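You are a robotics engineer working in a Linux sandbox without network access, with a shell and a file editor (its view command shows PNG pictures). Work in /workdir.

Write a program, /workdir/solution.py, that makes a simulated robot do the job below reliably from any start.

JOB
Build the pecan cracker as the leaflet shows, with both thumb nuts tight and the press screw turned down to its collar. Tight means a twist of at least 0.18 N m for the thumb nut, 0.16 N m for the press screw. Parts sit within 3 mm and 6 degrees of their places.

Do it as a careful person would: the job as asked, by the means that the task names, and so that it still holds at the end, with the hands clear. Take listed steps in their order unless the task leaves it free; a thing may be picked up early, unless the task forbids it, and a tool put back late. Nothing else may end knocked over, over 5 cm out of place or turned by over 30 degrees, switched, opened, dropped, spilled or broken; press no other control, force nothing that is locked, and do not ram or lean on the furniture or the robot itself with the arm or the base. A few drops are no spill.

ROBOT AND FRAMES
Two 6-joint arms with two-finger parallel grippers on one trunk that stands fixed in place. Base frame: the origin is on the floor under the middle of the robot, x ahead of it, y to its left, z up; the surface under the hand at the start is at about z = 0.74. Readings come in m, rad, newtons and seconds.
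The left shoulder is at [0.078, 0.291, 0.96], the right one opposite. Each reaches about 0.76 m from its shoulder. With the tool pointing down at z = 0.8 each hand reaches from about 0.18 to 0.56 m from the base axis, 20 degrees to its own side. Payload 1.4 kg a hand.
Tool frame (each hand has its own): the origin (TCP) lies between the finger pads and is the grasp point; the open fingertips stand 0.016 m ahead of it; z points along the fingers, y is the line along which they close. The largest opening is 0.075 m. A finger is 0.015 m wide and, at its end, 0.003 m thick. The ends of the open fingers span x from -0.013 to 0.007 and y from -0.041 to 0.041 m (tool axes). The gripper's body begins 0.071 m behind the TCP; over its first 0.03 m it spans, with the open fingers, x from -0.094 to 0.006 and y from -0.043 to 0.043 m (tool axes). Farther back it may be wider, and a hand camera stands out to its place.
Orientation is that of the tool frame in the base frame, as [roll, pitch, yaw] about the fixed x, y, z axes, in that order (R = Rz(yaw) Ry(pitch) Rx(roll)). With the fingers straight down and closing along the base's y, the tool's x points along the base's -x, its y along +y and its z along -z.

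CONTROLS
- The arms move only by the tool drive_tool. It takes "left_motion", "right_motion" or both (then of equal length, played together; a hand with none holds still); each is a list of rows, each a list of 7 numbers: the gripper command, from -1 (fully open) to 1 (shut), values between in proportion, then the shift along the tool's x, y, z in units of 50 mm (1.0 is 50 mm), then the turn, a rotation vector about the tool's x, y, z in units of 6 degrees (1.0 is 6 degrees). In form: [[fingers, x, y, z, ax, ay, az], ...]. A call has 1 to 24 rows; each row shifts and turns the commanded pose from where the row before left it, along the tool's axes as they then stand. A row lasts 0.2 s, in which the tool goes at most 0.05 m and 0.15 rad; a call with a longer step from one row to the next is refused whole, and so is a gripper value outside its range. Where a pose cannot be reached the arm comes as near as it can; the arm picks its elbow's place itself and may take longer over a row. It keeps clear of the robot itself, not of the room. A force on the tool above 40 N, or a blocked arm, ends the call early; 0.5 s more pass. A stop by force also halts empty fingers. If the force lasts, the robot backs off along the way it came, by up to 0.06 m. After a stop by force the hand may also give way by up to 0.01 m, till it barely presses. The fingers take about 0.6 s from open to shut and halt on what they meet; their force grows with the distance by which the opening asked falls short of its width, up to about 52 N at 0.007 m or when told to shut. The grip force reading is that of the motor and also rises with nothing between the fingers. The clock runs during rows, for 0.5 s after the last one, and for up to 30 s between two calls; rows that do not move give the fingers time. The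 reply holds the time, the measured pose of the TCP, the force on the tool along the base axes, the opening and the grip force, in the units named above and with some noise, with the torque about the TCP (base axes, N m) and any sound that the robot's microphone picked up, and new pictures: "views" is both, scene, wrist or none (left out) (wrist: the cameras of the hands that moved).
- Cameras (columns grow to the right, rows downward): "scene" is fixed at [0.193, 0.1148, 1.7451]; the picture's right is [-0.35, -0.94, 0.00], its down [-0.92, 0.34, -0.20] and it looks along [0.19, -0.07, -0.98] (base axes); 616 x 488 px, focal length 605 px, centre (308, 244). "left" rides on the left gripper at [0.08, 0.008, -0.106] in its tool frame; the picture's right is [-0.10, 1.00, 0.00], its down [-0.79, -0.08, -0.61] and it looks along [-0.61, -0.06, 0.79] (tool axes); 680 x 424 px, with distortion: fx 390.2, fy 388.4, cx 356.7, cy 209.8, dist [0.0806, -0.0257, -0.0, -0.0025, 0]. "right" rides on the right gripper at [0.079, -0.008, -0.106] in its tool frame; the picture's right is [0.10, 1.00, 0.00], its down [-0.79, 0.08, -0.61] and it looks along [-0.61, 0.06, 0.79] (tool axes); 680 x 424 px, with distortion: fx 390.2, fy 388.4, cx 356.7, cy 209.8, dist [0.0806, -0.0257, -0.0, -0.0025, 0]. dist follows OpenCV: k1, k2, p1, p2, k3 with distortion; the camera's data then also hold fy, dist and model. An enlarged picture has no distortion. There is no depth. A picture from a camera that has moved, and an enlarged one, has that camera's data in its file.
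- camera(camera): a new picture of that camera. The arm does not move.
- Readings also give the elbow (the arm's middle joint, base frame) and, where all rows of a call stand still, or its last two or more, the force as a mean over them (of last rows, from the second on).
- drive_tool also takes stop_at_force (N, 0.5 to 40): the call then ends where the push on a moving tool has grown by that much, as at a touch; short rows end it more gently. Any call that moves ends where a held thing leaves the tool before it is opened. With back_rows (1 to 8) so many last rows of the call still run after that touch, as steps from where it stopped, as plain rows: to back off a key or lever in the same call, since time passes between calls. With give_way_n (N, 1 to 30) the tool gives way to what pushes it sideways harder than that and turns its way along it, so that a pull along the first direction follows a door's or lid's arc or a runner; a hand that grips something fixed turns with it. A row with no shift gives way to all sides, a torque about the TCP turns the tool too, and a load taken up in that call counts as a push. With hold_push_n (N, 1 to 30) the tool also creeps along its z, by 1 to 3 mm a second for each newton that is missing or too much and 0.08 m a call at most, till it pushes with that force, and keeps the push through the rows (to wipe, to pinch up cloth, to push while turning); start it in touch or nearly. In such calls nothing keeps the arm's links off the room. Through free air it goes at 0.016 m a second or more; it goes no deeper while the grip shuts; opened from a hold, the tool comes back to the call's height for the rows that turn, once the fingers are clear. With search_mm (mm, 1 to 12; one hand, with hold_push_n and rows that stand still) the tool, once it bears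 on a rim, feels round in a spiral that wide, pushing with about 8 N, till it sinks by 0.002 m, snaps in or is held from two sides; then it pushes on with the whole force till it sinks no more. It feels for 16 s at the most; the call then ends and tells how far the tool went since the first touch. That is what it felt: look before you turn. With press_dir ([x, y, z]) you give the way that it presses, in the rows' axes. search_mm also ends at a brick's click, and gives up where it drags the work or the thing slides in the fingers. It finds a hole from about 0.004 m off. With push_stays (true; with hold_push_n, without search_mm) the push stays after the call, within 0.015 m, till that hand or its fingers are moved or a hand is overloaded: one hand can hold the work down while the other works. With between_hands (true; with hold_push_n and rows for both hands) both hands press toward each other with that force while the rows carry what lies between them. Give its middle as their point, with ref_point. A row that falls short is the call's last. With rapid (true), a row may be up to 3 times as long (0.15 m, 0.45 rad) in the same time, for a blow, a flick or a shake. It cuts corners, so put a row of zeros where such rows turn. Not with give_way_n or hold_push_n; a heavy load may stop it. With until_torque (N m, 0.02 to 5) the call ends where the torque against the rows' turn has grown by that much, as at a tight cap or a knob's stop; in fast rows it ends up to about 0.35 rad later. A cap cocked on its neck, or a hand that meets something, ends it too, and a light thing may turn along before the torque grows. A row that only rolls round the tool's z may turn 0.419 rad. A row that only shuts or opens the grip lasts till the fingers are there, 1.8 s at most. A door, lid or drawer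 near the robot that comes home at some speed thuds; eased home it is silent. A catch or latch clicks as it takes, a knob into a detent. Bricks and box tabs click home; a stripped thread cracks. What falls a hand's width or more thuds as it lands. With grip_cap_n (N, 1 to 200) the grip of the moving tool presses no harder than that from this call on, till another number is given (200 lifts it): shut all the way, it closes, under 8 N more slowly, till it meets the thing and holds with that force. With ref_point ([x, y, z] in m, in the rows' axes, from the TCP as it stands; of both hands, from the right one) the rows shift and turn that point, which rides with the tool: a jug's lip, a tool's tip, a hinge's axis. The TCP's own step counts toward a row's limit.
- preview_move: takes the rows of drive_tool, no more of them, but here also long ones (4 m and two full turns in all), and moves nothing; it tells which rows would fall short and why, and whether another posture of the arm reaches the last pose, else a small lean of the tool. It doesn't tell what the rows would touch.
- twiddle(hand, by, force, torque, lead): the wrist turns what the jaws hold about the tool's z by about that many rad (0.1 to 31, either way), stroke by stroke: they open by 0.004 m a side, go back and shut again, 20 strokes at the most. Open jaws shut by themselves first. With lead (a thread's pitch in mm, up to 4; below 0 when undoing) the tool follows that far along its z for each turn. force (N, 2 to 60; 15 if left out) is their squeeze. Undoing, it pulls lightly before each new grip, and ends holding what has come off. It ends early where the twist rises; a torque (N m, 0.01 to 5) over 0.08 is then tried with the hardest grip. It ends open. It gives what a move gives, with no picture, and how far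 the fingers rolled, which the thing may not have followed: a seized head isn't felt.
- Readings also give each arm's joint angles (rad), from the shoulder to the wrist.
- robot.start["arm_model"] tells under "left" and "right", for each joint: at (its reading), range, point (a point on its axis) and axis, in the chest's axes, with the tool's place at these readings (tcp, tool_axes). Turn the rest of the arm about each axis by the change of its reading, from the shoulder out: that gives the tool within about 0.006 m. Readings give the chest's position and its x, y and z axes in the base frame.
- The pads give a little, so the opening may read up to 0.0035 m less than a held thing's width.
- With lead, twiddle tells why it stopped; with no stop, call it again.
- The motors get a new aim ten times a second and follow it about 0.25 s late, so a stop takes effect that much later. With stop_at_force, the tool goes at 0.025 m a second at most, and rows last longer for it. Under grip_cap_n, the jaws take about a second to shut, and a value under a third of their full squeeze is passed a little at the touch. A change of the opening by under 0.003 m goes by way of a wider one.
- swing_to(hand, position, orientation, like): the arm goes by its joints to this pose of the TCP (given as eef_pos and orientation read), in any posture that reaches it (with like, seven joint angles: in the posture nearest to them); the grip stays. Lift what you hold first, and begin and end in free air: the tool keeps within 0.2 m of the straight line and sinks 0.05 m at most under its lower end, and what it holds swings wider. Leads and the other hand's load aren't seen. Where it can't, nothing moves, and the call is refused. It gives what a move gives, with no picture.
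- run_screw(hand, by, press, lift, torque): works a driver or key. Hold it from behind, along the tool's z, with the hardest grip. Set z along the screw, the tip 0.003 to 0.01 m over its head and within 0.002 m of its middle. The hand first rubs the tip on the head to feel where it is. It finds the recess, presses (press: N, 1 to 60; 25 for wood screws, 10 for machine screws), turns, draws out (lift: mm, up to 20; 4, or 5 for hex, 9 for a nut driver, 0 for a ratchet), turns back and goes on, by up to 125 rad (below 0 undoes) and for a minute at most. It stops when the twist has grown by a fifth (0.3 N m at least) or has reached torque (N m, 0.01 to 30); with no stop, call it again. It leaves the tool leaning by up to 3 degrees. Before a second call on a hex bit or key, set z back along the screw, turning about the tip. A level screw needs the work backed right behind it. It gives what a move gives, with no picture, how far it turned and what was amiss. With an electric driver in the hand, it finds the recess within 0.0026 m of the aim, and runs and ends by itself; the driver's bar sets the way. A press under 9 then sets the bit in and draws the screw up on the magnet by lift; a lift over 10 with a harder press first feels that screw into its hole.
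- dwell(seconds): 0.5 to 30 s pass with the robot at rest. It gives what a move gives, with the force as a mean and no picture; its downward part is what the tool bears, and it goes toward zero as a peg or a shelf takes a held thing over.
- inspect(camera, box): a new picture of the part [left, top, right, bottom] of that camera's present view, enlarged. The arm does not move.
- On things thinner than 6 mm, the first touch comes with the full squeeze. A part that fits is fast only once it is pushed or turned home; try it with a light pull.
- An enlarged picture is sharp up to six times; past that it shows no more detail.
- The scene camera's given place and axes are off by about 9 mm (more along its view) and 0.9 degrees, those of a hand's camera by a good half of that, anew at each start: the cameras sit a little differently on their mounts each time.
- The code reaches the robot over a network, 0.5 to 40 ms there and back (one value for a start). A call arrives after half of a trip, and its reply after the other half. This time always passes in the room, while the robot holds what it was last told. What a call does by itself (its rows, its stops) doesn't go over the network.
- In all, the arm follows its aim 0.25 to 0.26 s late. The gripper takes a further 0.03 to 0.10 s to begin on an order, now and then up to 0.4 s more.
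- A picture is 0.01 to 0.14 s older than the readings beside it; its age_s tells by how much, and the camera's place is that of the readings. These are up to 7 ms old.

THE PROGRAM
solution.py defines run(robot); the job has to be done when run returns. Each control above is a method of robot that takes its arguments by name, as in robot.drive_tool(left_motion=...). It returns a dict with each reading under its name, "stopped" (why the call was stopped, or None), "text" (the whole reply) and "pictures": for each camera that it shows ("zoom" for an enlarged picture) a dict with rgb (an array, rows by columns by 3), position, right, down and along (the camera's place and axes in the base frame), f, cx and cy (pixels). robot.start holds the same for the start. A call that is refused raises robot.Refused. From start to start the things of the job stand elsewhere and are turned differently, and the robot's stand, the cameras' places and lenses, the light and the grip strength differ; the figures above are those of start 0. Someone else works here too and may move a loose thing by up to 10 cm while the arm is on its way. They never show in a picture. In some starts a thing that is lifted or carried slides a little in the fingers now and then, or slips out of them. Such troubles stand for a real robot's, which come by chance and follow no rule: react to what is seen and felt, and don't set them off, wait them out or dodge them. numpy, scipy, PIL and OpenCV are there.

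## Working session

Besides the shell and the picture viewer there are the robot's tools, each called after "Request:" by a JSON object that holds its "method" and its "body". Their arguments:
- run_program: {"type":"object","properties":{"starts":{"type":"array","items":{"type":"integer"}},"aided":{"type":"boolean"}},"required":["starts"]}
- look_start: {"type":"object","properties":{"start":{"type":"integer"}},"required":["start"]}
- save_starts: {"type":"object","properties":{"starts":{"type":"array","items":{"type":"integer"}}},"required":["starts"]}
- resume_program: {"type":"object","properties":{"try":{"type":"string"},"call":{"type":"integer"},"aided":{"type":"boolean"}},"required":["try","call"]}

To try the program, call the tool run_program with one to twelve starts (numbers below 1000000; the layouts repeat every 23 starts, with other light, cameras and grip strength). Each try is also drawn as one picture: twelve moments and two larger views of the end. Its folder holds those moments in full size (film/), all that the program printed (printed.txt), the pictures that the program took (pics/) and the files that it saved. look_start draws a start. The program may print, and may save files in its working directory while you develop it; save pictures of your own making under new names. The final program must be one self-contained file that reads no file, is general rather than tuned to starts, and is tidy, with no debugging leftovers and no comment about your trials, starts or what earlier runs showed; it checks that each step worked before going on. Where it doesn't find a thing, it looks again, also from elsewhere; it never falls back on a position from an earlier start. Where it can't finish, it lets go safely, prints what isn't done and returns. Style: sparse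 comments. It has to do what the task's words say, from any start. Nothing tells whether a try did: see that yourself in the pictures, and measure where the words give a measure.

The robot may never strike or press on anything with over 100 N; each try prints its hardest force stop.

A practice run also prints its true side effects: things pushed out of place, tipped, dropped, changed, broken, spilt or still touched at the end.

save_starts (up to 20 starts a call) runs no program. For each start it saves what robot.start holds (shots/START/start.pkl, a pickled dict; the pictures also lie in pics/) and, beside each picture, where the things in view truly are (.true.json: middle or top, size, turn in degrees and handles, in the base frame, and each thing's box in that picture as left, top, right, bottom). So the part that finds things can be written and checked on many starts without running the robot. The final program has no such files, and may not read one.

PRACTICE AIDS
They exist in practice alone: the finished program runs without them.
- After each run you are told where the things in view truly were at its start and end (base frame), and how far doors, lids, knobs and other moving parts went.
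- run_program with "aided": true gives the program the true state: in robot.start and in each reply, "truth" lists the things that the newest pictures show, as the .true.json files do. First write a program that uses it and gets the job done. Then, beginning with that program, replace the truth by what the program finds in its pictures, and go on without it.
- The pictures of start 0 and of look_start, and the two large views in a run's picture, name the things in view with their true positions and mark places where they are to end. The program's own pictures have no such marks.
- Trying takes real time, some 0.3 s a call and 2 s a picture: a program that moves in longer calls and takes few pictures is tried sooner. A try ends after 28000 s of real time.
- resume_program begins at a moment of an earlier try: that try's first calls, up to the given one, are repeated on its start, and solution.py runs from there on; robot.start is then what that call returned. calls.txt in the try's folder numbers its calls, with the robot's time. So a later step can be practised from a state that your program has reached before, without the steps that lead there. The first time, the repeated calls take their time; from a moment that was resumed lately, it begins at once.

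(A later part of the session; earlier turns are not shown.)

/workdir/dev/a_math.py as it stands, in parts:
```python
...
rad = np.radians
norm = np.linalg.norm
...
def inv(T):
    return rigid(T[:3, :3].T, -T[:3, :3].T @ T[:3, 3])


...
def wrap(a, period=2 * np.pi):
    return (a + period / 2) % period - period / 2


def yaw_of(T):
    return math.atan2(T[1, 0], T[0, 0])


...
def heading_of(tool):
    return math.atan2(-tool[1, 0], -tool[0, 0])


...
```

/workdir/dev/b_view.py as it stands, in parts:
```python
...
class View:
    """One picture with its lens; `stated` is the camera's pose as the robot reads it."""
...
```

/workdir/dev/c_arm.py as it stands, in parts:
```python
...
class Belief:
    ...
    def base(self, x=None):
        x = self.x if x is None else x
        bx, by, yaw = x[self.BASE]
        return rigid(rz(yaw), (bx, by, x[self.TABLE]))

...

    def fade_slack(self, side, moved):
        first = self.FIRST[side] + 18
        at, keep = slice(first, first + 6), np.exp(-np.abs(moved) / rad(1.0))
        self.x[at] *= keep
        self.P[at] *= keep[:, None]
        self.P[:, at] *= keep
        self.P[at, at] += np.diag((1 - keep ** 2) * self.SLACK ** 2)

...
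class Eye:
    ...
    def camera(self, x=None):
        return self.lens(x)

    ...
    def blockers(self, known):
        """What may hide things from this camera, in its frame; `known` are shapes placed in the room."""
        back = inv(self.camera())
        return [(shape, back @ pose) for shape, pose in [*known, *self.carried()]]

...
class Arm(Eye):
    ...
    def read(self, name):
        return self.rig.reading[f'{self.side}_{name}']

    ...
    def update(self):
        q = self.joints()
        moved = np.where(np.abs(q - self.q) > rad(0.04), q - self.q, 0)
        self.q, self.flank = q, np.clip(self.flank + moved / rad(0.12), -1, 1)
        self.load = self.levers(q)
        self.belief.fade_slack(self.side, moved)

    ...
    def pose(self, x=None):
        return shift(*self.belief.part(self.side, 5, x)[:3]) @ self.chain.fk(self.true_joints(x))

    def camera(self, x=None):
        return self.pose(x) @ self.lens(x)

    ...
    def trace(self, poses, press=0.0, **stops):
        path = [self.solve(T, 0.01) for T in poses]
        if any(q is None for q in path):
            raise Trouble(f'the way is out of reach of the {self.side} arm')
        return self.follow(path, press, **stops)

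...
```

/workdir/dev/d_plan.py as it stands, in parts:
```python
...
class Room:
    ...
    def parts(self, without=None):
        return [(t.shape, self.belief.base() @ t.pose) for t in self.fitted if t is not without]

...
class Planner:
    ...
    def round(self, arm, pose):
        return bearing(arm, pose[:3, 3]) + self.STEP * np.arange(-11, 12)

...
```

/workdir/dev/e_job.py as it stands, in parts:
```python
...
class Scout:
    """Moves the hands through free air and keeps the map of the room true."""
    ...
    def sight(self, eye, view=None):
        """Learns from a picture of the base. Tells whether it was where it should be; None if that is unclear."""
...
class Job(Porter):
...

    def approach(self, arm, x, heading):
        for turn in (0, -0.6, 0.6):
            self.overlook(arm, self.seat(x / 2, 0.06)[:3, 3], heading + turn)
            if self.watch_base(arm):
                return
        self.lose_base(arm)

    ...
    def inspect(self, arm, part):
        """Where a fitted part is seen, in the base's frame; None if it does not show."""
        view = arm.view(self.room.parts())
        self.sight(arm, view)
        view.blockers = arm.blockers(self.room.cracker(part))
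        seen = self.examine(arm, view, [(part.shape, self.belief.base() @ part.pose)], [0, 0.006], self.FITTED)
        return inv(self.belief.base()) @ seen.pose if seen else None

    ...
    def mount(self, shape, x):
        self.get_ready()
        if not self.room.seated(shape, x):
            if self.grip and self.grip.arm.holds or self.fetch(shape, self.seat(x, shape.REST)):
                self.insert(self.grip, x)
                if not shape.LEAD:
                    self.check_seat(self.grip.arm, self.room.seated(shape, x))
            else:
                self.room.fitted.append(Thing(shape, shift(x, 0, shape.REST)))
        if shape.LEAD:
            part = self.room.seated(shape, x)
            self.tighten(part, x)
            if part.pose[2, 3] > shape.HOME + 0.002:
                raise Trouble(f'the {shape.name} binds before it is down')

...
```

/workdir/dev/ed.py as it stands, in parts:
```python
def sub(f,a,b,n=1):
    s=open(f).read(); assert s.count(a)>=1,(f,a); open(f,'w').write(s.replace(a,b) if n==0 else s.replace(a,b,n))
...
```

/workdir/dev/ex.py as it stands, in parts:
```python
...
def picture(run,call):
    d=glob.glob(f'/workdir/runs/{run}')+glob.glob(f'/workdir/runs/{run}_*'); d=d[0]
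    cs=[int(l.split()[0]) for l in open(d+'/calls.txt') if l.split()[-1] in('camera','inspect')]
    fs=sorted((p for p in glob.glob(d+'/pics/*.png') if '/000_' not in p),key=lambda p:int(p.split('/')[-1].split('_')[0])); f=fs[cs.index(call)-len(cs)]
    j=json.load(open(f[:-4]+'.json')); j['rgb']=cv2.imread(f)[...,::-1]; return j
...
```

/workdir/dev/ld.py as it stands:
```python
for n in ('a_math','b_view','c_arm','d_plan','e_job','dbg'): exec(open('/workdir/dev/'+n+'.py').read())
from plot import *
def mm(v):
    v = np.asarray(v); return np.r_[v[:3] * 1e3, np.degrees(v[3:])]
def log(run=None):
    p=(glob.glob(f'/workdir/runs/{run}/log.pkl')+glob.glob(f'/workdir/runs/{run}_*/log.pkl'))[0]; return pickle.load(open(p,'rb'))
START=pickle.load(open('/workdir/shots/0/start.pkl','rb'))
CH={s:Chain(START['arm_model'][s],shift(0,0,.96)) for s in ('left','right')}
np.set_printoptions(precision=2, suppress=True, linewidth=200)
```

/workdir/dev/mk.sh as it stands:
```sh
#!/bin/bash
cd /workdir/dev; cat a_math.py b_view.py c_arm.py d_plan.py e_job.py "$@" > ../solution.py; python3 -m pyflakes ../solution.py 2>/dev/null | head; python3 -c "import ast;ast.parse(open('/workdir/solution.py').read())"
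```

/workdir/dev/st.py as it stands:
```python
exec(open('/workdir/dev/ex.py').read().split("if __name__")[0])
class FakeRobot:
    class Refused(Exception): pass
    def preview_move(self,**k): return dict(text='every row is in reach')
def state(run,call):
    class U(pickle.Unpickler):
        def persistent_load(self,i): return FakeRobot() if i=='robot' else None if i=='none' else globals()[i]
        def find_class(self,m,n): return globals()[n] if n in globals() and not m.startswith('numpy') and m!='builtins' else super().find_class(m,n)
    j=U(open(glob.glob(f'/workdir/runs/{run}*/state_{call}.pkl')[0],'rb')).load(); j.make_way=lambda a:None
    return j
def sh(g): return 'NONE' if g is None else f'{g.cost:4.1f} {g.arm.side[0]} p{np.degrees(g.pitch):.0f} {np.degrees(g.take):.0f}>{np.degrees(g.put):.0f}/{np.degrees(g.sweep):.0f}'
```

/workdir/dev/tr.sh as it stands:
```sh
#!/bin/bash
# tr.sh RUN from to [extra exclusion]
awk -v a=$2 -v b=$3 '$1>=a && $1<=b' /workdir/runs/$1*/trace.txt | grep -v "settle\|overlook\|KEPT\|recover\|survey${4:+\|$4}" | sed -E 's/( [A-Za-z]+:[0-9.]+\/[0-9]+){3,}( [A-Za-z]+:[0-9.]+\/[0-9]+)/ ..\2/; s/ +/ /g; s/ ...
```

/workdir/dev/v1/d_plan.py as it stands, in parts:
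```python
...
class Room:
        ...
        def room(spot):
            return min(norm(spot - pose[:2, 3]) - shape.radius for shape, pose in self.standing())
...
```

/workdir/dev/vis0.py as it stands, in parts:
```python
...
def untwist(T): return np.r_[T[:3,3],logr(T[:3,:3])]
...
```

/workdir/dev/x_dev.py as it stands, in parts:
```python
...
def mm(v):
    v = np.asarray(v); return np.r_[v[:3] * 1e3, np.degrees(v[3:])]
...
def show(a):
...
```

```bash
cd /workdir/dev; cat > t54.py <<'E'
exec(open('ld.py').read())
import sys
for run in sys.argv[1:]:
    L=log(run)['log']; last=None
    print(run)
    for i,e in enumerate(L):
        for t in e['r'].get('truth',[]):
            if t['name']=='cracker base':
                c=(tuple(np.round(np.array(t['centre'][:2])*1e3,1)),t['yaw'])
                if c!=last: print('  ',i+1,e['name'],c)
                last=c
E
python3 t54.py 042_start14 042_start15 038_start34 038_start32 038_start26; ls ../runs/*/log.pkl | wc -l; ./tr.sh 042_start14 540 596
```

```text
042_start14
   1 swing_to ((np.float64(286.0), np.float64(-112.0)), 156.0)
   389 drive_tool ((np.float64(286.0), np.float64(-113.0)), 156.0)
   391 drive_tool ((np.float64(286.0), np.float64(-114.0)), 156.0)
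   392 drive_tool ((np.float64(286.0), np.float64(-114.0)), 155.0)
042_start15
   1 swing_to ((np.float64(439.0), np.float64(-26.0)), 84.0)
   849 drive_tool ((np.float64(438.0), np.float64(-26.0)), 84.0)
   851 drive_tool ((np.float64(439.0), np.float64(-26.0)), 84.0)
038_start34
   1 swing_to ((np.float64(393.0), np.float64(-139.0)), -177.0)
   710 drive_tool ((np.float64(393.0), np.float64(-140.0)), -177.0)
038_start32
   1 swing_to ((np.float64(413.0), np.float64(-32.0)), -64.0)
038_start26
   1 swing_to ((np.float64(376.0), np.float64(-11.0)), -49.0)
61
 540 plan Grip(2.9 right p14 take24 put119 sw180)
 540 pick Screw[348.31 26.87 742.64] Grip(2.9 right p14 take24 put119 sw180)
 545 exam right Screw:0.89/141 Screw:0.94/141 OK [347.13 25.88 740.99] d [-1.17 -0.98 -1.65 -0.17 0.19 -0.04] | press screw err [6.26 1.99 1.49] tilt 0 yaw 0.8
 548 exam right Screw:0.91/148 Screw:0.95/147 OK [347.44 26.61 741.14] d [ 0.09 0.54 0.15 -0.15 0.24 -0.21] | press screw err [6.6 2.71 1.63] tilt 0 yaw 0.6
 550 shut 200 0.0459 50.9
 551 insert Grip(2.9 right p14 take24 put119 sw180) 0
 555 sight right 0.87/61 True n1 [ 2.81 -1.21 -0.42 0.04 0.05 -0.18] | cracker base err [10.71 3.18 0.74] tilt 0 yaw 1.3
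 557 exam right Screw:0.94/149 Screw:0.94/149 OK [ 318.9 -145.55 886.88] d [ 0.08 -0.09 -0.21 -0.24 -0.3 0.26] | press screw err [12.2 1.94 2.32] tilt 14 yaw 0.9
 560 sight right 0.92/24 True n1 [ 0.79 -0.04 -0.12 0. 0.01 0.01] | cracker base err [10.72 3.24 0.74] tilt 0 yaw 1.3
 563 exam right Screw:0.93/150 Screw:0.95/146 OK [ 297.01 -110.83 860.25] d [ 0.05 -0.02 -0.21 0.05 0.12 59.81] | press screw err [12.09 1.36 1.75] tilt 0 yaw 0.7
 564 sight right 0.83/29 True n1 [ 0.21 -0.12 -0.03 -0. 0.01 -0.01] | cracker base err [10.73 3.24 0.74] tilt 0 yaw 1.3
 566 sight right 0.82/28 True n1 [-0.15 0.03 0.09 0. 0.01 -0.01] | cracker base err [10.72 3.24 0.74] tilt 0 yaw 1.3
 567 sink [ 0.68 -1.6 112.7 -0.87 -1.85] h120  F [-0.6, 0.2, 1.4] T [-0.05, 0.04, -0.02] w 45.9/51.0
 568 trace 13 True [ 1.74 -2.52 90.7 0.32 -1.13] h119  F [1.9, -1.6, 10.3] T [0.5, -0.44, 0.12] w 45.9/50.3
 568 start_thread right T[ 298. -113. 905.] . 3.142
 570 trace 22 True [ -1.65 1.04 165.9 ] h-61  F [-2.2, -4.3, 3.2] T [0.16, 0.01, 0.08] w 45.9/50.9
 572 let_go right
 575 tighten Screw[ 0. 0. 89.] 0
 576 plan Grip(2.1 right p14 take119 put119 sw180)
 582 sight right 0.89/62 True n1 [ 1.45 -0.72 -0.08 0.05 0.06 -0.22] | cracker base err [10.75 3.25 0.73] tilt 0 yaw 1.3
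 585 sight right 0.84/44 True n1 [ 0.47 -0.86 -0.14 -0.02 0.02 -0.01] 
 586 exam right Screw:0.96/116 Screw:0.95/115 OK [ 297.19 -114.69 831.24] d [ 0.39 -3.99 2.03 0.07 -0.09 82.38] | press screw err [11.18 0.24 2.74] tilt 0 yaw 0.7
 586 inspect model [ 0. 0. 89.] seen [ 1.96 -3.5 91.03 0.1 -0.06 82.38]
 588 shut 16 0.0462 14.2
 589 trace 20 True [ 0.37 -1.57 160.12] h-61  F [-4.7, -3.1, -1.2] T [0.04, -0.12, 0.14] w 46.2/14.0
 592 sight right 0.88/32 True n1 [-0.51 -1.53 -0.37 -0.06 0.08 -0.07] 
 593 exam right Screw:0.97/120 Screw:0.97/119 OK [ 296.16 -110.11 830.25] d [-0.6 0.64 1.68 0.17 -0.15 81.79] | press screw err [10.16 4.75 2.75] tilt 0 yaw 0.7
 593 inspect model [ 0. 0. 88.34] seen [ -0.8 0.34 90.02 0.1 0.2 -75.64]
 595 shut 16 0.0463 13.2
 596 trace 18 True [ 0.89 -0.98 164.91] h-61  F [-2.8, -4.1, 1.4] T [-0.13, 0.06, 0.13] w 46.3/13.9
```

```bash
cd /workdir/dev; ./tr.sh 042_start14 338 470
```

```text
 341 sight left 0.92/118 True n1 [-0.72 -0.25 0.44 0.07 0.09 -0.11] 
 342 exam left Nut:0.87/206 Nut:0.93/206 OK [242.96 -87.23 847.64] d [-0.02 -0.4 0.51 -0.39 0.67 -0.29] | thumb nut err [12.06 0.83 1.13] tilt 0 yaw 2.8
 342 inspect model [-60.24 0.06 107.04] seen [ -60.1 -0.32 107.55 -0.84 -0.54 -138.79]
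 342 mount Nut 0.060
 342 fetch Nut T[ 353. -135. 854.]
 342 confirm right Nut[ 524.91 -321.61 739.42] -0.221
 349 exam right Nut:0.89/209 Nut:0.96/209 OK [ 521.67 -317.27 734.87] d [-3.24 4.34 -4.55 -0.07 0.02 1.05] | thumb nut err [11.68 0.74 -4.63] tilt 0 yaw 3.0
 351 plan Grip(3.7 right p14 take-12 put119 sw180)
 351 pick Nut[ 521.68 -317.26 734.87] Grip(3.7 right p14 take-12 put119 sw180)
 356 exam right Nut:0.82/207 Nut:0.92/207 OK [ 519.9 -316.27 735.3 ] d [-1.78 0.99 0.43 -0.23 0.08 0.04] | thumb nut err [ 9.91 1.76 -4.2 ] tilt 0 yaw 3.1
 360 exam right Nut:0.81/242 Nut:0.87/243 OK [ 521.06 -316.16 734.18] d [ 1.15 0.08 -1.11 -0.17 0.19 0.61] | thumb nut err [11.09 1.87 -5.32] tilt 0 yaw 3.7
 364 shut 200 0.0269 50.9
 365 insert Grip(3.7 right p14 take-12 put119 sw180) 0.060
 370 sight right 0.84/98 True n1 [-0.27 1.7 1.15 0.67 -0.09 0.1 ] | cracker base err [12.7 0.95 0.49] tilt 0 yaw 0.6
 372 exam right Nut:0.75/178 Nut:0.85/177 OK [ 311.45 -107.69 879.18] d [ 0.97 -0.01 1.27 -4.73 4.77 11.8 ] | thumb nut err [13.94 1.61 0.07] tilt 35 yaw 4.5
 376 sight right 0.91/116 True n1 [-0.13 -0.6 -0.36 -0.16 0.02 -0.18] | cracker base err [12.66 0.96 0.5 ] tilt 0 yaw 0.6
 377 trace 2 True [ 55.64 -3.5 116.11 0.76 0.9 ] h120  F [0.2, 0.4, 2.4] T [-0.01, 0.08, 0.06] w 26.8/51.1
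 379 exam right Nut:0.83/177 Nut:0.89/175 OK [ 348.12 -135.67 855.67] d [-0.23 0.64 -0.43 1.02 -0.86 13.72] | thumb nut err [12.1 2.23 -1.83] tilt 2 yaw 0.6
 380 sight right 0.91/106 True n1 [-0.09 -0.23 -0.6 -0.03 -0. -0.1 ] | cracker base err [12.58 0.94 0.51] tilt 0 yaw 0.6
 384 sight right 0.91/103 True n1 [-0.3 0.07 -0.27 -0. 0.05 -0.1 ] | cracker base err [12.6 0.96 0.51] tilt 0 yaw 0.6
 385 sink [ 58.15 -2.44 115.62 1.01 0.76] h119  F [-3.3, -1.9, 5.8] T [0.01, -0.13, -0.02] w 26.8/50.8
 388 feel_way_in [ 58.74 -1.63 114.91 3.15 3.14] h120  F [-1.2, -0.2, 0.7] T [0.0, -0.06, 0.03] w 26.8/51.5
 388 start_thread right T[ 355. -137. 873.] . 3.142
 390 trace 22 True [ 57.99 0.4 132.29] h-59  F [-1.6, -2.3, 2.9] T [-0.34, 0.73, 0.09] w 27.0/50.5
 392 let_go right
 395 tighten Nut[ 60. 0. 113.5] 0.060
 396 plan Grip(3.4 right p14 take119 put119 sw180)
 402 sight right 0.96/103 True n1 [ 0.45 -1.59 1.61 0.04 0.05 -0.23] | cracker base err [12.44 3.07 0.52] tilt 0 yaw 1.6
 406 sight right 0.87/102 True n1 [ 1.02 -2.11 -0.84 0.02 0.08 -0.41] 
 407 exam right Nut:0.84/207 Nut:0.93/206 OK [ 353.1 -135.96 854.01] d [-0.22 -1.19 0.51 0.11 0.21 15.94] | thumb nut err [13.14 3.03 0.51] tilt 0 yaw 2.5
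 407 inspect model [ 60. 0. 113.5] seen [ 60.27 -1.18 114.01 0.01 0.24 15.94]
 410 shut 30 0.0268 28.8
 412 trace 23 True [ 58.41 -1.16 135.24] h-60  F [-4.6, -3.2, 1.1] T [-0.02, 0.05, 0.07] w 26.8/28.5
 415 sight right 1.00/25 True n2 [ 1.45 -1.49 -1.08 -0.5 -0.09 -0.3 ] 
 416 exam right Nut:0.80/241 Nut:0.88/242 OK [ 352.1 -135.08 853.43] d [ 0.04 1.14 -0.15 0.53 0.99 0.71] | thumb nut err [12.25 3.85 -0.07] tilt 0 yaw 1.8
 416 inspect model [ 60.27 -1.18 113.38] seen [ 59.85 -0.12 113.24 -1.59 0.35 -163.66]
 420 shut 30 0.0269 30.3
 421 trace 22 True [ 58.86 0.35 134.15] h-60  F [-4.8, -2.9, 0.3] T [0.06, 0.03, 0.09] w 26.8/29.7
 427 shut 30 0.0265 30.3
 428 trace 22 True [ 58.31 -0.39 132.56] h-60  F [-4.6, -3.3, -2.7] T [-0.02, 0.11, 0.08] w 26.5/30.0
 433 shut 30 0.0265 29.7
 435 trace 22 True [ 59.24 -0.64 132.87] h-60  F [-5.5, -2.4, 0.1] T [-0.1, 0.09, 0.08] w 26.5/30.1
 440 shut 30 0.0264 29.3
 442 trace 22 True [ 58.73 -0.48 132.46] h-60  F [-4.7, -2.3, 0.2] T [-0.12, 0.11, 0.09] w 26.4/29.2
 445 sight right 1.00/28 True n1 [-0.9 -1.33 -0.55 -0.09 0.14 -0.02] 
 446 exam right Nut:0.79/243 Nut:0.84/242 OK [ 352.99 -135.3 849.73] d [ 1.1 -0.25 -1.25 1.39 -0.73 2.37] | thumb nut err [12.88 3.49 -0.77] tilt 0 yaw 3.7
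 446 inspect model [ 59.85 -0.12 110.75] seen [ 60.96 0.09 109.5 0.56 2.13 -156.68]
 450 shut 30 0.0269 30.2
 451 STOPPED drive_tool stopped in row 5 (right hand): the torque grew by the amount asked; the commanded pose is now the measured one
 452 trace 22 False [ 61.31 -2.79 129.6 ] h103  F [0.7, -0.5, -1.3] T [-0.02, 0.09, 0.06] w 26.9/30.0
 455 sight right 0.92/125 True n1 [ 0.01 -1.09 -0.94 0.03 0.02 -0.24] 
 456 exam right Nut:0.81/206 Nut:0.94/242 OK [ 351.84 -135.23 850.62] d [-1.09 0.06 0.95 0.15 -0.14 -0.79] | thumb nut err [11.82 3.74 0.12] tilt 0 yaw 2.2
 456 inspect model [ 60.96 0.09 109.45] seen [ 59.94 -0.29 110.4 0.12 0.28 -172.14]
 459 shut 200 0.0269 50.7
 464 pull False [0.1, 0.13, 0.07, 0.05, 0.06]
 469 shut 30 0.0267 29.9
```

```bash
cd /workdir/dev; cat ex.py | head -40; cat > t55.py <<'E'
exec(open('ld.py').read())
import sys
L=log('042_start14')['log']; last=None
for i,e in enumerate(L):
    if i<695: continue
    for t in e['r'].get('truth',[]):
        if t['name']=='press screw':
            c=(t['centre'][2],t['yaw'])
            print(i+1,e['name'],c,e['r']['right_torque'],round(np.degrees(heading_of(e['arms']['right']['pose'])),1),e['r']['right_gripper_width']) if c!=last or 711<=i<=718 or 745<=i<=749 else 0
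            last=c
E
python3 t55.py; grep -n "settle" ../runs/042_start14/trace.txt | awk '$2>=378 && $2<=386'
```

```text
exec(open('/workdir/dev/ld.py').read())
import json,sys
def picture(run,call):
    d=glob.glob(f'/workdir/runs/{run}')+glob.glob(f'/workdir/runs/{run}_*'); d=d[0]
    cs=[int(l.split()[0]) for l in open(d+'/calls.txt') if l.split()[-1] in('camera','inspect')]
    fs=sorted((p for p in glob.glob(d+'/pics/*.png') if '/000_' not in p),key=lambda p:int(p.split('/')[-1].split('_')[0])); f=fs[cs.index(call)-len(cs)]
    j=json.load(open(f[:-4]+'.json')); j['rgb']=cv2.imread(f)[...,::-1]; return j
def load_exam(run,e):
    vs=[View(picture(run,e[k])) for k in('view','zoom')]
    for v in vs: v.blockers=[(globals()[s] if isinstance(s,str) else Fingers(s),p) for s,p in e['blockers']]
    return vs
def show(run,calls,out='/tmp/m.png',sc=1):
    E=log(run)['exam']; ims=[]
    for c in calls:
        e=[e for e in E if e['zoom']==c][0]; v,z=load_exam(run,e); 
        f=Fit(z,e['M'],[(globals()[e['shape']],np.eye(4))],[1e-6]*6,(3,)); ims.append(overlay(z,f))
    h=min(i.shape[0] for i in ims); cv2.imwrite(out,cv2.resize(np.hstack([i[:h] for i in ims]),None,fx=sc,fy=sc))
if __name__=='__main__' and len(sys.argv)>2: show(sys.argv[1],[int(a) for a in sys.argv[2:]])
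696 drive_tool (0.857, -31.0) [0.03, -0.07, 0.09] -60.6 0.046
697 drive_tool (0.857, -32.0) [-0.02, -0.01, 0.12] -61.3 0.046
703 drive_tool (0.857, -80.0) [0.06, 0.11, -0.29] 70.1 0.0461
712 drive_tool (0.857, -80.0) [-0.03, 0.03, 0.23] 70.3 0.046
713 drive_tool (0.857, -81.0) [0.0, 0.06, 0.29] 69.5 0.046
714 drive_tool (0.857, -82.0) [0.05, 0.04, 0.31] 68.4 0.046
715 drive_tool (0.857, -83.0) [0.06, 0.11, 0.34] 67.1 0.046
716 drive_tool (0.857, -84.0) [-0.04, 0.25, 0.37] 66.2 0.046
717 drive_tool (0.857, -85.0) [0.05, 0.24, 0.39] 65.1 0.046
718 drive_tool (0.857, -86.0) [0.07, 0.24, 0.4] 63.9 0.046
719 swing_to (0.857, -86.0) [0.09, 0.23, 0.11] 63.9 0.046
738 drive_tool (0.857, -90.0) [0.15, 0.13, -0.34] 58.4 0.0464
746 drive_tool (0.857, -90.0) [-0.14, 0.14, 0.27] 120.5 0.0457
747 drive_tool (0.857, -91.0) [-0.37, 0.6, 0.35] 119.7 0.0457
748 drive_tool (0.857, -92.0) [-0.22, 0.4, 0.36] 118.8 0.0457
749 drive_tool (0.857, -92.0) [-0.31, 0.81, 0.66] 118.8 0.0457
750 swing_to (0.857, -92.0) [-0.33, 0.6, 0.2] 118.8 0.0457
251: 383   settle 2.6 [-1.13 -0.57 -1.06  0.35 -0.81 -0.33]
253: 384   settle 2.5 [-1.03 -0.55 -0.97  0.36 -0.83 -0.32]
```

```bash
cd /workdir/dev; cat > t56.py <<'E'
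exec(open('/workdir/dev/st.py').read())
import re,os
run=sys.argv[1]; first=int(sys.argv[2]); q=float(sys.argv[3])
d=glob.glob(f'/workdir/runs/{run}*')[0]
L=log(run)['log']; states=sorted(int(re.findall(r'state_(\d+)',p)[0]) for p in glob.glob(d+'/state_*.pkl'))
first=min(s for s in states if s>=first)
sights={int(l.split()[0]):l.split()[2] for l in open(d+'/trace.txt') if len(l.split())>2 and l.split()[1]=='sight'}
j=state(run,first); prev=None
fits=[]
fb=Scout.fit_base
def fb2(self,*a):
    f=fb(self,*a); fits.append(f); return f
Scout.fit_base=fb2
touched=False
for c in range(first+1,len(L)+1):
    e=L[c-1]; j.rig.reading.update(e['r'])
    for a in j.arms: a.update()
    if c in states:
        k=state(run,c); j.room.fitted=k.room.fitted
        for a,b in zip(j.arms,k.arms): a.holds=b.holds
    for a in j.arms:
        if a.read('gripper_force')>10 and norm(a.pose()[:2,3]-j.belief.base()[:2,3])<0.08 and a.pose()[2,3]<0.91 and not a.holds: touched=True
    if c in states: touched=True
    if c in sights:
        a=j.rig.arms[sights[c]]; a.hold=e['arms'][a.side]['hold']
        v=View(picture(run,c)); v.blockers=a.blockers(j.room.parts())
        if touched: j.belief.P[72:75,72:75]+=np.diag([q*1e-3,q*1e-3,q*1e-2])**2
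        touched=False
        r=j.sight(a,v); f=fits[-1]
        t=[t for t in e['r']['truth'] if t['name']=='cracker base']
        b=j.belief.base()
        post=untwist(inv(inv(a.camera())@b)@f.M); pre=untwist(inv(f.prior)@f.M)
        print(c,a.side[0],f'{f.score:.2f}/{f.seen}',r,mm(pre),f'chi {pre@f.info@pre:.0f} > {post@f.info@post:.0f}',*(((b[:2,3]-t[0]['centre'][:2])*1e3,round(np.degrees(wrap(yaw_of(b)-rad(t[0]['yaw']),np.pi)),2)) if t else ()))
E
python3 t56.py 042_start14 340 0 > /tmp/a.txt & python3 t56.py 042_start14 340 0.7 > /tmp/b.txt; wait; cat /tmp/a.txt; echo; cat /tmp/b.txt
```

```text
370 r 0.84/98 True [-0.27  1.7   1.15  0.67 -0.09  0.1 ] chi 314 > 9 [12.7   0.95] 0.64
376 r 0.91/116 True [-0.13 -0.6  -0.36 -0.16  0.02 -0.18] chi 49 > 1 [12.66  0.96] 0.63
380 r 0.91/106 True [-0.09 -0.23 -0.6  -0.03 -0.   -0.1 ] chi 23 > 1 [12.58  0.94] 0.62
384 r 0.91/103 True [-0.3   0.07 -0.27 -0.    0.05 -0.1 ] chi 2 > 1 [12.6   0.96] 0.62
402 r 0.96/103 True [ 0.45 -1.59  1.61  0.04  0.05 -0.23] chi 372 > 8 [12.44  3.07] 1.59
406 r 0.87/102 True [ 1.02 -2.11 -0.84  0.02  0.08 -0.41] chi 473 > 4 [12.27  3.09] 1.57
415 r 1.00/25 True [ 1.45 -1.49 -1.08 -0.5  -0.09 -0.3 ] chi 48 > 3 [11.3   2.97] 1.42
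445 r 1.00/28 True [-0.9  -1.33 -0.55 -0.09  0.14 -0.02] chi 105 > 1 [11.1   3.03] 1.39
455 r 0.92/125 True [ 0.01 -1.09 -0.94  0.03  0.02 -0.24] chi 193 > 3 [11.04  3.05] 1.38
481 r 1.00/29 True [-0.06 -1.31 -0.48 -0.08  0.13 -0.03] chi 33 > 1 [10.86  3.06] 1.34
511 r 1.00/28 True [-0.22 -0.93 -0.38 -0.08  0.09 -0.03] chi 26 > 0 [10.75  3.07] 1.33
522 r 0.90/145 True [ 0.22 -1.72 -1.17 -0.06  0.15 -0.55] chi 419 > 8 [10.71  3.13] 1.32
531 r 0.91/97 True [ 0.57 -1.02 -0.58  0.06  0.02 -0.22] chi 131 > 1 [10.64  3.12] 1.31
555 r 0.87/61 True [ 2.81 -1.21 -0.42  0.04  0.05 -0.18] chi 223 > 5 [10.71  3.18] 1.31
560 r 0.92/24 True [ 0.79 -0.04 -0.12  0.    0.01  0.01] chi 9 > 0 [10.72  3.24] 1.31
564 r 0.83/29 True [ 0.21 -0.12 -0.03 -0.    0.01 -0.01] chi 1 > 0 [10.73  3.24] 1.31
566 r 0.82/28 True [-0.15  0.03  0.09  0.    0.01 -0.01] chi 1 > 0 [10.72  3.24] 1.31
582 r 0.89/62 True [ 1.45 -0.72 -0.08  0.05  0.06 -0.22] chi 71 > 2 [10.75  3.25] 1.32
585 r 0.84/44 True [ 0.47 -0.86 -0.14 -0.02  0.02 -0.01] chi 10 > 1 [10.8  3.3] 1.32
592 r 0.88/32 True [-0.51 -1.53 -0.37 -0.06  0.08 -0.07] chi 42 > 1 [10.76  3.25] 1.31
621 r 0.85/87 True [-0.23 -1.29  0.17 -0.03  0.18 -0.21] chi 35 > 3 [10.79  3.21] 1.31
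653 r 0.81/79 True [ 0.22 -0.95  0.02  0.    0.07 -0.17] chi 12 > 1 [10.83  3.22] 1.32
683 r 0.84/38 True [ 0.62 -0.76 -0.12 -0.05  0.03 -0.15] chi 12 > 1 [10.82  3.23] 1.32
707 r 0.87/94 True [-1.06 -0.76  0.01 -0.01  0.2  -0.16] chi 142 > 2 [10.84  3.17] 1.32
722 r 0.72/47 True [ 0.27 -0.28  0.01 -0.01  0.11 -0.07] chi 3 > 0 [10.84  3.18] 1.32
731 r 0.89/84 True [ 0.62 -0.87 -0.23  0.05  0.04 -0.17] chi 44 > 1 [10.82  3.15] 1.32
734 r 0.75/65 True [-0.1  -0.48  0.28 -0.02  0.08 -0.08] chi 3 > 1 [10.83  3.14] 1.32
742 r 0.89/106 True [-0.47 -0.96  0.01  0.04  0.19 -0.26] chi 53 > 3 [10.85  3.14] 1.32
753 r 0.84/31 True [ 0.15  0.64 -0.11  0.01  0.01 -0.06] chi 7 > 0 [10.82  3.15] 1.32

370 r 0.84/98 True [-0.27  1.7   1.14  0.67 -0.09  0.12] chi 315 > 7 [12.33  1.19] 0.65
376 r 0.91/116 True [ 0.33 -0.61 -0.33 -0.16  0.02 -0.21] chi 59 > 1 [12.43  1.01] 0.57
380 r 0.90/105 True [ 0.04 -0.14 -0.56 -0.02 -0.   -0.08] chi 17 > 1 [12.4   0.96] 0.54
384 r 0.92/103 True [-0.21  0.1  -0.22  0.    0.05 -0.05] chi 1 > 0 [12.41  1.  ] 0.52
402 r 0.96/103 True [ 0.56 -1.59  1.54  0.03  0.05 -0.17] chi 365 > 5 [12.13  2.06] 1.37
406 r 0.92/96 True [ 1.18 -1.25 -0.55  0.02  0.02 -0.34] chi 215 > 1 [12.31  1.37] 1.24
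415 r 1.00/28 True [ 0.1  -1.73 -0.4  -0.13  0.12  0.04] chi 45 > 0 [11.88  0.72] 1.07
445 r 1.00/30 True [-0.98 -0.26 -0.54 -0.11  0.14  0.37] chi 73 > 0 [11.31  1.16] 1.27
455 r 0.94/120 True [ 0.38  0.43 -0.84  0.04 -0.03 -0.1 ] chi 50 > 2 [11.73  1.18] 1.07
481 r 1.00/29 True [ 0.14 -0.74 -0.52 -0.12  0.14  0.21] chi 7 > 0 [11.59  1.09] 1.1
511 r 1.00/29 True [-0.04 -0.48 -0.45 -0.12  0.11  0.18] chi 7 > 0 [11.4   1.09] 1.18
522 r 0.91/142 True [ 0.35 -0.38 -1.22 -0.05  0.08 -0.38] chi 144 > 4 [11.9   0.98] 0.76
531 r 0.91/88 True [ 0.34  0.33 -0.4   0.05 -0.02  0.34] chi 26 > 0 [12.24  0.97] 1.01
555 r 0.89/53 True [ 1.98 -0.01 -0.06  0.06 -0.01  0.07] chi 70 > 0 [13.5   0.41] 1.08
560 r 0.95/20 True [-0.63  0.96  0.17 -0.    0.02 -0.05] chi 12 > 0 [13.33  0.76] 1.01
564 r 0.81/27 True [-0.48  0.38  0.18  0.    0.02  0.01] chi 5 > 0 [13.24  0.88] 1.01
566 r 0.81/27 True [-0.43  0.14  0.2   0.01  0.02 -0.08] chi 4 > 1 [13.16  0.93] 0.99
582 r 0.89/56 True [-0.04  0.05  0.17  0.07 -0.02 -0.02] chi 0 > 0 [13.11  0.97] 1.0
585 r 0.83/42 True [-0.42 -0.24  0.09 -0.    0.02  0.1 ] chi 11 > 0 [12.93  0.95] 1.02
592 r 0.83/35 True [-1.37 -0.82 -0.29 -0.07  0.06  0.09] chi 62 > 0 [12.11  0.93] 1.03
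621 r 0.84/83 True [-0.58  0.08 -0.1  -0.02  0.12 -0.09] chi 28 > 0 [11.82  1.16] 0.92
653 r 0.82/78 True [ 0.23  0.09 -0.13  0.01  0.01  0.02] chi 6 > 0 [12.01  1.14] 0.94
683 r 0.85/40 True [ 0.73  0.05 -0.05 -0.05  0.01  0.13] chi 10 > 0 [12.35  1.07] 1.0
707 r 0.85/87 True [-1.5   0.3  -0.22 -0.01  0.15  0.07] chi 218 > 0 [11.53  1.7 ] 1.0
722 r 0.73/44 True [ 0.68 -0.06 -0.11  0.01  0.07 -0.43] chi 35 > 0 [12.01  1.45] 0.79
731 r 0.90/81 True [ 0.6  -0.41 -0.    0.07 -0.02  0.21] chi 16 > 0 [12.27  1.  ] 1.0
734 r 0.81/62 True [-0.5  -0.01 -0.11 -0.    0.12 -0.2 ] chi 11 > 0 [12.13  1.08] 0.97
742 r 0.89/101 True [-0.65 -0.09 -0.18  0.03  0.14 -0.03] chi 52 > 0 [11.84  1.24] 0.89
753 r 0.82/28 True [0.41 1.17 0.05 0.   0.02 0.08] chi 18 > 0 [12.27  1.64] 0.78
```

```bash
cd /workdir/runs; grep -l "binds" */trace.txt; for f in */trace.txt; do awk -v f=${f%/*} '/pull True/{p=1} p&&/inspect model/{s=$0; sub(/.*seen/,"",s); gsub(/[\[\]]/," ",s); split(s,a," "); printf "%s ", a[3]; p=0; n++} END{if(n)print " ", f}' $f; done
```

```text
024_start2/trace.txt
042_start14/trace.txt
106.85 106.02 78.44   025_start0
106.52 106.48 81.27   025_start7
106.94 107.19 80.81   030_start1
106.42 106.51 80.79   030_start5
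106.98 106.16 80.95   030_start6
107.03 107.15 80.71   032_start10
107.92 106.12 81.28   032_start4
107.27 107.18 80.99   032_start8
106.86 106.69 81.09   037_start25
106.5 106.03   037_start26
106.98 106.55   037_start32
107.03   037_start34
106.64 106.12 81.15   038_start26
106.81 106.34 81.22   038_start32
106.77 106.7 81.33   038_start34
107.55 106.9 81.25 81.19   042_start14
107.23 106.04 80.19   042_start15
```

```bash
cd /workdir/dev; mkdir -p v8; cp [a-e]_*.py v8/; cat ed.py | head -20; python3 - <<'E'
exec(open('/workdir/dev/ed.py').read())
sub('c_arm.py','''    def fade_slack(self''','''    def jostle(self):
        """The base stands loose, so work on it may shift it a little."""
        self.P[self.BASE, self.BASE] += np.diag([0.0007, 0.0007, 0.007]) ** 2

    def fade_slack(self''')
sub('e_job.py','''    def approach(self, arm, x, heading):
''','''    def approach(self, arm, x, heading):
        self.belief.jostle()
''')
sub('e_job.py','''None if it does not show."""
        view = arm.view(self.room.parts())
''','''None if it does not show."""
        self.belief.jostle()
        view = arm.view(self.room.parts())
''')
sub('e_job.py','shape.HOME + 0.002','shape.HOME + 0.003')
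E
./mk.sh x_dev.py; diff v8/e_job.py e_job.py
```

```text
def sub(f,a,b,n=1):
    s=open(f).read(); assert s.count(a)>=1,(f,a); open(f,'w').write(s.replace(a,b) if n==0 else s.replace(a,b,n))
def between(f,a,b,new):
    s=open(f).read(); i=s.index(a); j=s.index(b,i+len(a)) if b else len(s); open(f,'w').write(s[:i]+new+s[j:])
399a400
>         self.belief.jostle()
458a460
>         self.belief.jostle()
554c556
<             if part.pose[2, 3] > shape.HOME + 0.002:
---
>             if part.pose[2, 3] > shape.HOME + 0.003:
```

Request:
{"method": "run_program", "body": {"starts": [16,17,18,19]}}

```text
start 16: the program ran to its end; ended at 1299 s after 720 calls; force stops 0; side effects: none; picture: runs/043_start16/film.png
truly, at the start (base frame, m): cracker base middle [0.453, 0.049, 0.798], turned -110.0 degrees; anvil cup middle [0.283, -0.022, 0.753], turned 152.0 degrees; cracker bridge middle [0.443, 0.292, 0.752], turned 48.0 degrees; thumb nut middle [0.361, -0.366, 0.748], turned 64.0 degrees; thumb nut middle [0.277, -0.268, 0.748], turned 92.0 degrees; press screw middle [0.559, -0.168, 0.777], turned -95.0 degrees; oak block middle [0.455, -0.29, 0.76], turned -90.0 degrees; cracker leaflet middle [0.728, 0.136, 0.873], turned -80.0 degrees
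truly, at the end (base frame, m): cracker base middle [0.452, 0.049, 0.798], turned -110.0 degrees; anvil cup middle [0.452, 0.049, 0.771], turned -155.0 degrees; cracker bridge middle [0.452, 0.049, 0.843], turned 70.0 degrees; thumb nut middle [0.473, 0.105, 0.855], turned -102.0 degrees; thumb nut middle [0.432, -0.008, 0.855], turned 136.0 degrees; press screw middle [0.452, 0.049, 0.857], turned -1.0 degrees; oak block middle [0.455, -0.29, 0.76], turned -90.0 degrees
Setback: the bridge is not where it was

start 17: the program ran to its end; ended at 3386 s after 2047 calls; force stops 0; side effects: none; picture: runs/043_start17/film.png
truly, at the start (base frame, m): cracker base middle [0.55, -0.009, 0.798], turned -167.0 degrees; anvil cup middle [0.425, 0.119, 0.753], turned -55.0 degrees; cracker bridge middle [0.517, 0.382, 0.752], turned -11.0 degrees; thumb nut middle [0.309, -0.033, 0.748], turned 169.0 degrees; thumb nut middle [0.322, 0.058, 0.748], turned 14.0 degrees; press screw middle [0.538, 0.117, 0.777], turned 175.0 degrees; oak block middle [0.505, -0.14, 0.76], turned -90.0 degrees
truly, at the end (base frame, m): cracker base middle [0.55, -0.009, 0.798], turned -167.0 degrees; anvil cup middle [0.55, -0.008, 0.771], turned -111.0 degrees; cracker bridge middle [0.549, -0.009, 0.843], turned 13.0 degrees; thumb nut middle [0.491, -0.022, 0.855], turned 168.0 degrees; thumb nut middle [0.294, 0.016, 0.748], turned 131.0 degrees; press screw middle [0.538, 0.117, 0.777], turned 175.0 degrees
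Setback: the bridge does not line up
Setback: the right arm was stopped in row 8 (right hand): the held thing left the tool; the commanded pose is now the measured one
Setback: no grip on the thumb nut leads to its place
Setback: no grip on the thumb nut leads to its place
Setback: the right arm was stopped in row 1 (right hand): the held thing left the tool; the commanded pose is now the measured one
Setback: no grip on the thumb nut leads to its place
Setback: the right arm was stopped in row 8 (right hand): the held thing left the tool; the commanded pose is now the measured one
Setback: the left arm did not get there
Setback: the left arm did not get there
Setback: the right arm was stopped in row 8 (right hand): the held thing left the tool; the commanded pose is now the measured one
Not done: the second thumb nut tight, the press screw down to its collar

start 18: the program ran to its end; ended at 1453 s after 853 calls; force stops 0; side effects: none; picture: runs/043_start18/film.png
truly, at the start (base frame, m): cracker base middle [0.38, 0.038, 0.798], turned -149.0 degrees; anvil cup middle [0.318, -0.161, 0.753], turned -8.0 degrees; cracker bridge middle [0.322, 0.223, 0.752], turned 80.0 degrees; thumb nut middle [0.503, -0.128, 0.748], turned -58.0 degrees; thumb nut middle [0.563, -0.166, 0.748], turned -85.0 degrees; press screw middle [0.311, -0.249, 0.777], turned -160.0 degrees; oak block middle [0.455, -0.24, 0.76], turned -90.0 degrees; cracker leaflet middle [0.666, 0.19, 0.873], turned -84.0 degrees
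truly, at the end (base frame, m): cracker base middle [0.38, 0.039, 0.798], turned -149.0 degrees; anvil cup middle [0.38, 0.038, 0.771], turned 39.0 degrees; cracker bridge middle [0.38, 0.038, 0.843], turned 31.0 degrees; thumb nut middle [0.329, 0.007, 0.855], turned 11.0 degrees; thumb nut middle [0.431, 0.07, 0.855], turned -68.0 degrees; press screw middle [0.38, 0.038, 0.857], turned -91.0 degrees; oak block middle [0.455, -0.24, 0.76], turned -90.0 degrees
Setback: the left arm was stopped in row 6 (left hand): the held thing left the tool; the commanded pose is now the measured one
Setback: the left arm was stopped in row 2 (left hand): the held thing left the tool; the commanded pose is now the measured one
Setback: the thumb nut does not line up
Setback: the thread of the thumb nut has not taken

start 19: the program ran to its end; ended at 1318 s after 736 calls; force stops 0; side effects: none; picture: runs/043_start19/film.png
truly, at the start (base frame, m): cracker base middle [0.472, -0.098, 0.798], turned 6.0 degrees; anvil cup middle [0.372, 0.035, 0.753], turned -58.0 degrees; cracker bridge middle [0.37, 0.237, 0.752], turned 176.0 degrees; thumb nut middle [0.413, -0.219, 0.748], turned 124.0 degrees; thumb nut middle [0.303, -0.172, 0.748], turned -179.0 degrees; press screw middle [0.32, -0.348, 0.777], turned -150.0 degrees; oak block middle [0.455, -0.29, 0.76], turned -90.0 degrees
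truly, at the end (base frame, m): cracker base middle [0.472, -0.098, 0.798], turned 6.0 degrees; anvil cup middle [0.471, -0.099, 0.771], turned -109.0 degrees; cracker bridge middle [0.471, -0.098, 0.843], turned -174.0 degrees; thumb nut middle [0.412, -0.105, 0.855], turned -83.0 degrees; thumb nut middle [0.532, -0.092, 0.855], turned -164.0 degrees; press screw middle [0.471, -0.098, 0.857], turned -14.0 degrees; oak block middle [0.455, -0.29, 0.76], turned -90.0 degrees; berry sprig middle [0.538, 0.606, 0.786], turned -90.0 degrees
Setback: the base is not where it was
Setback: the right arm was stopped in row 15 (right hand): the held thing left the tool; the commanded pose is now the measured one
```

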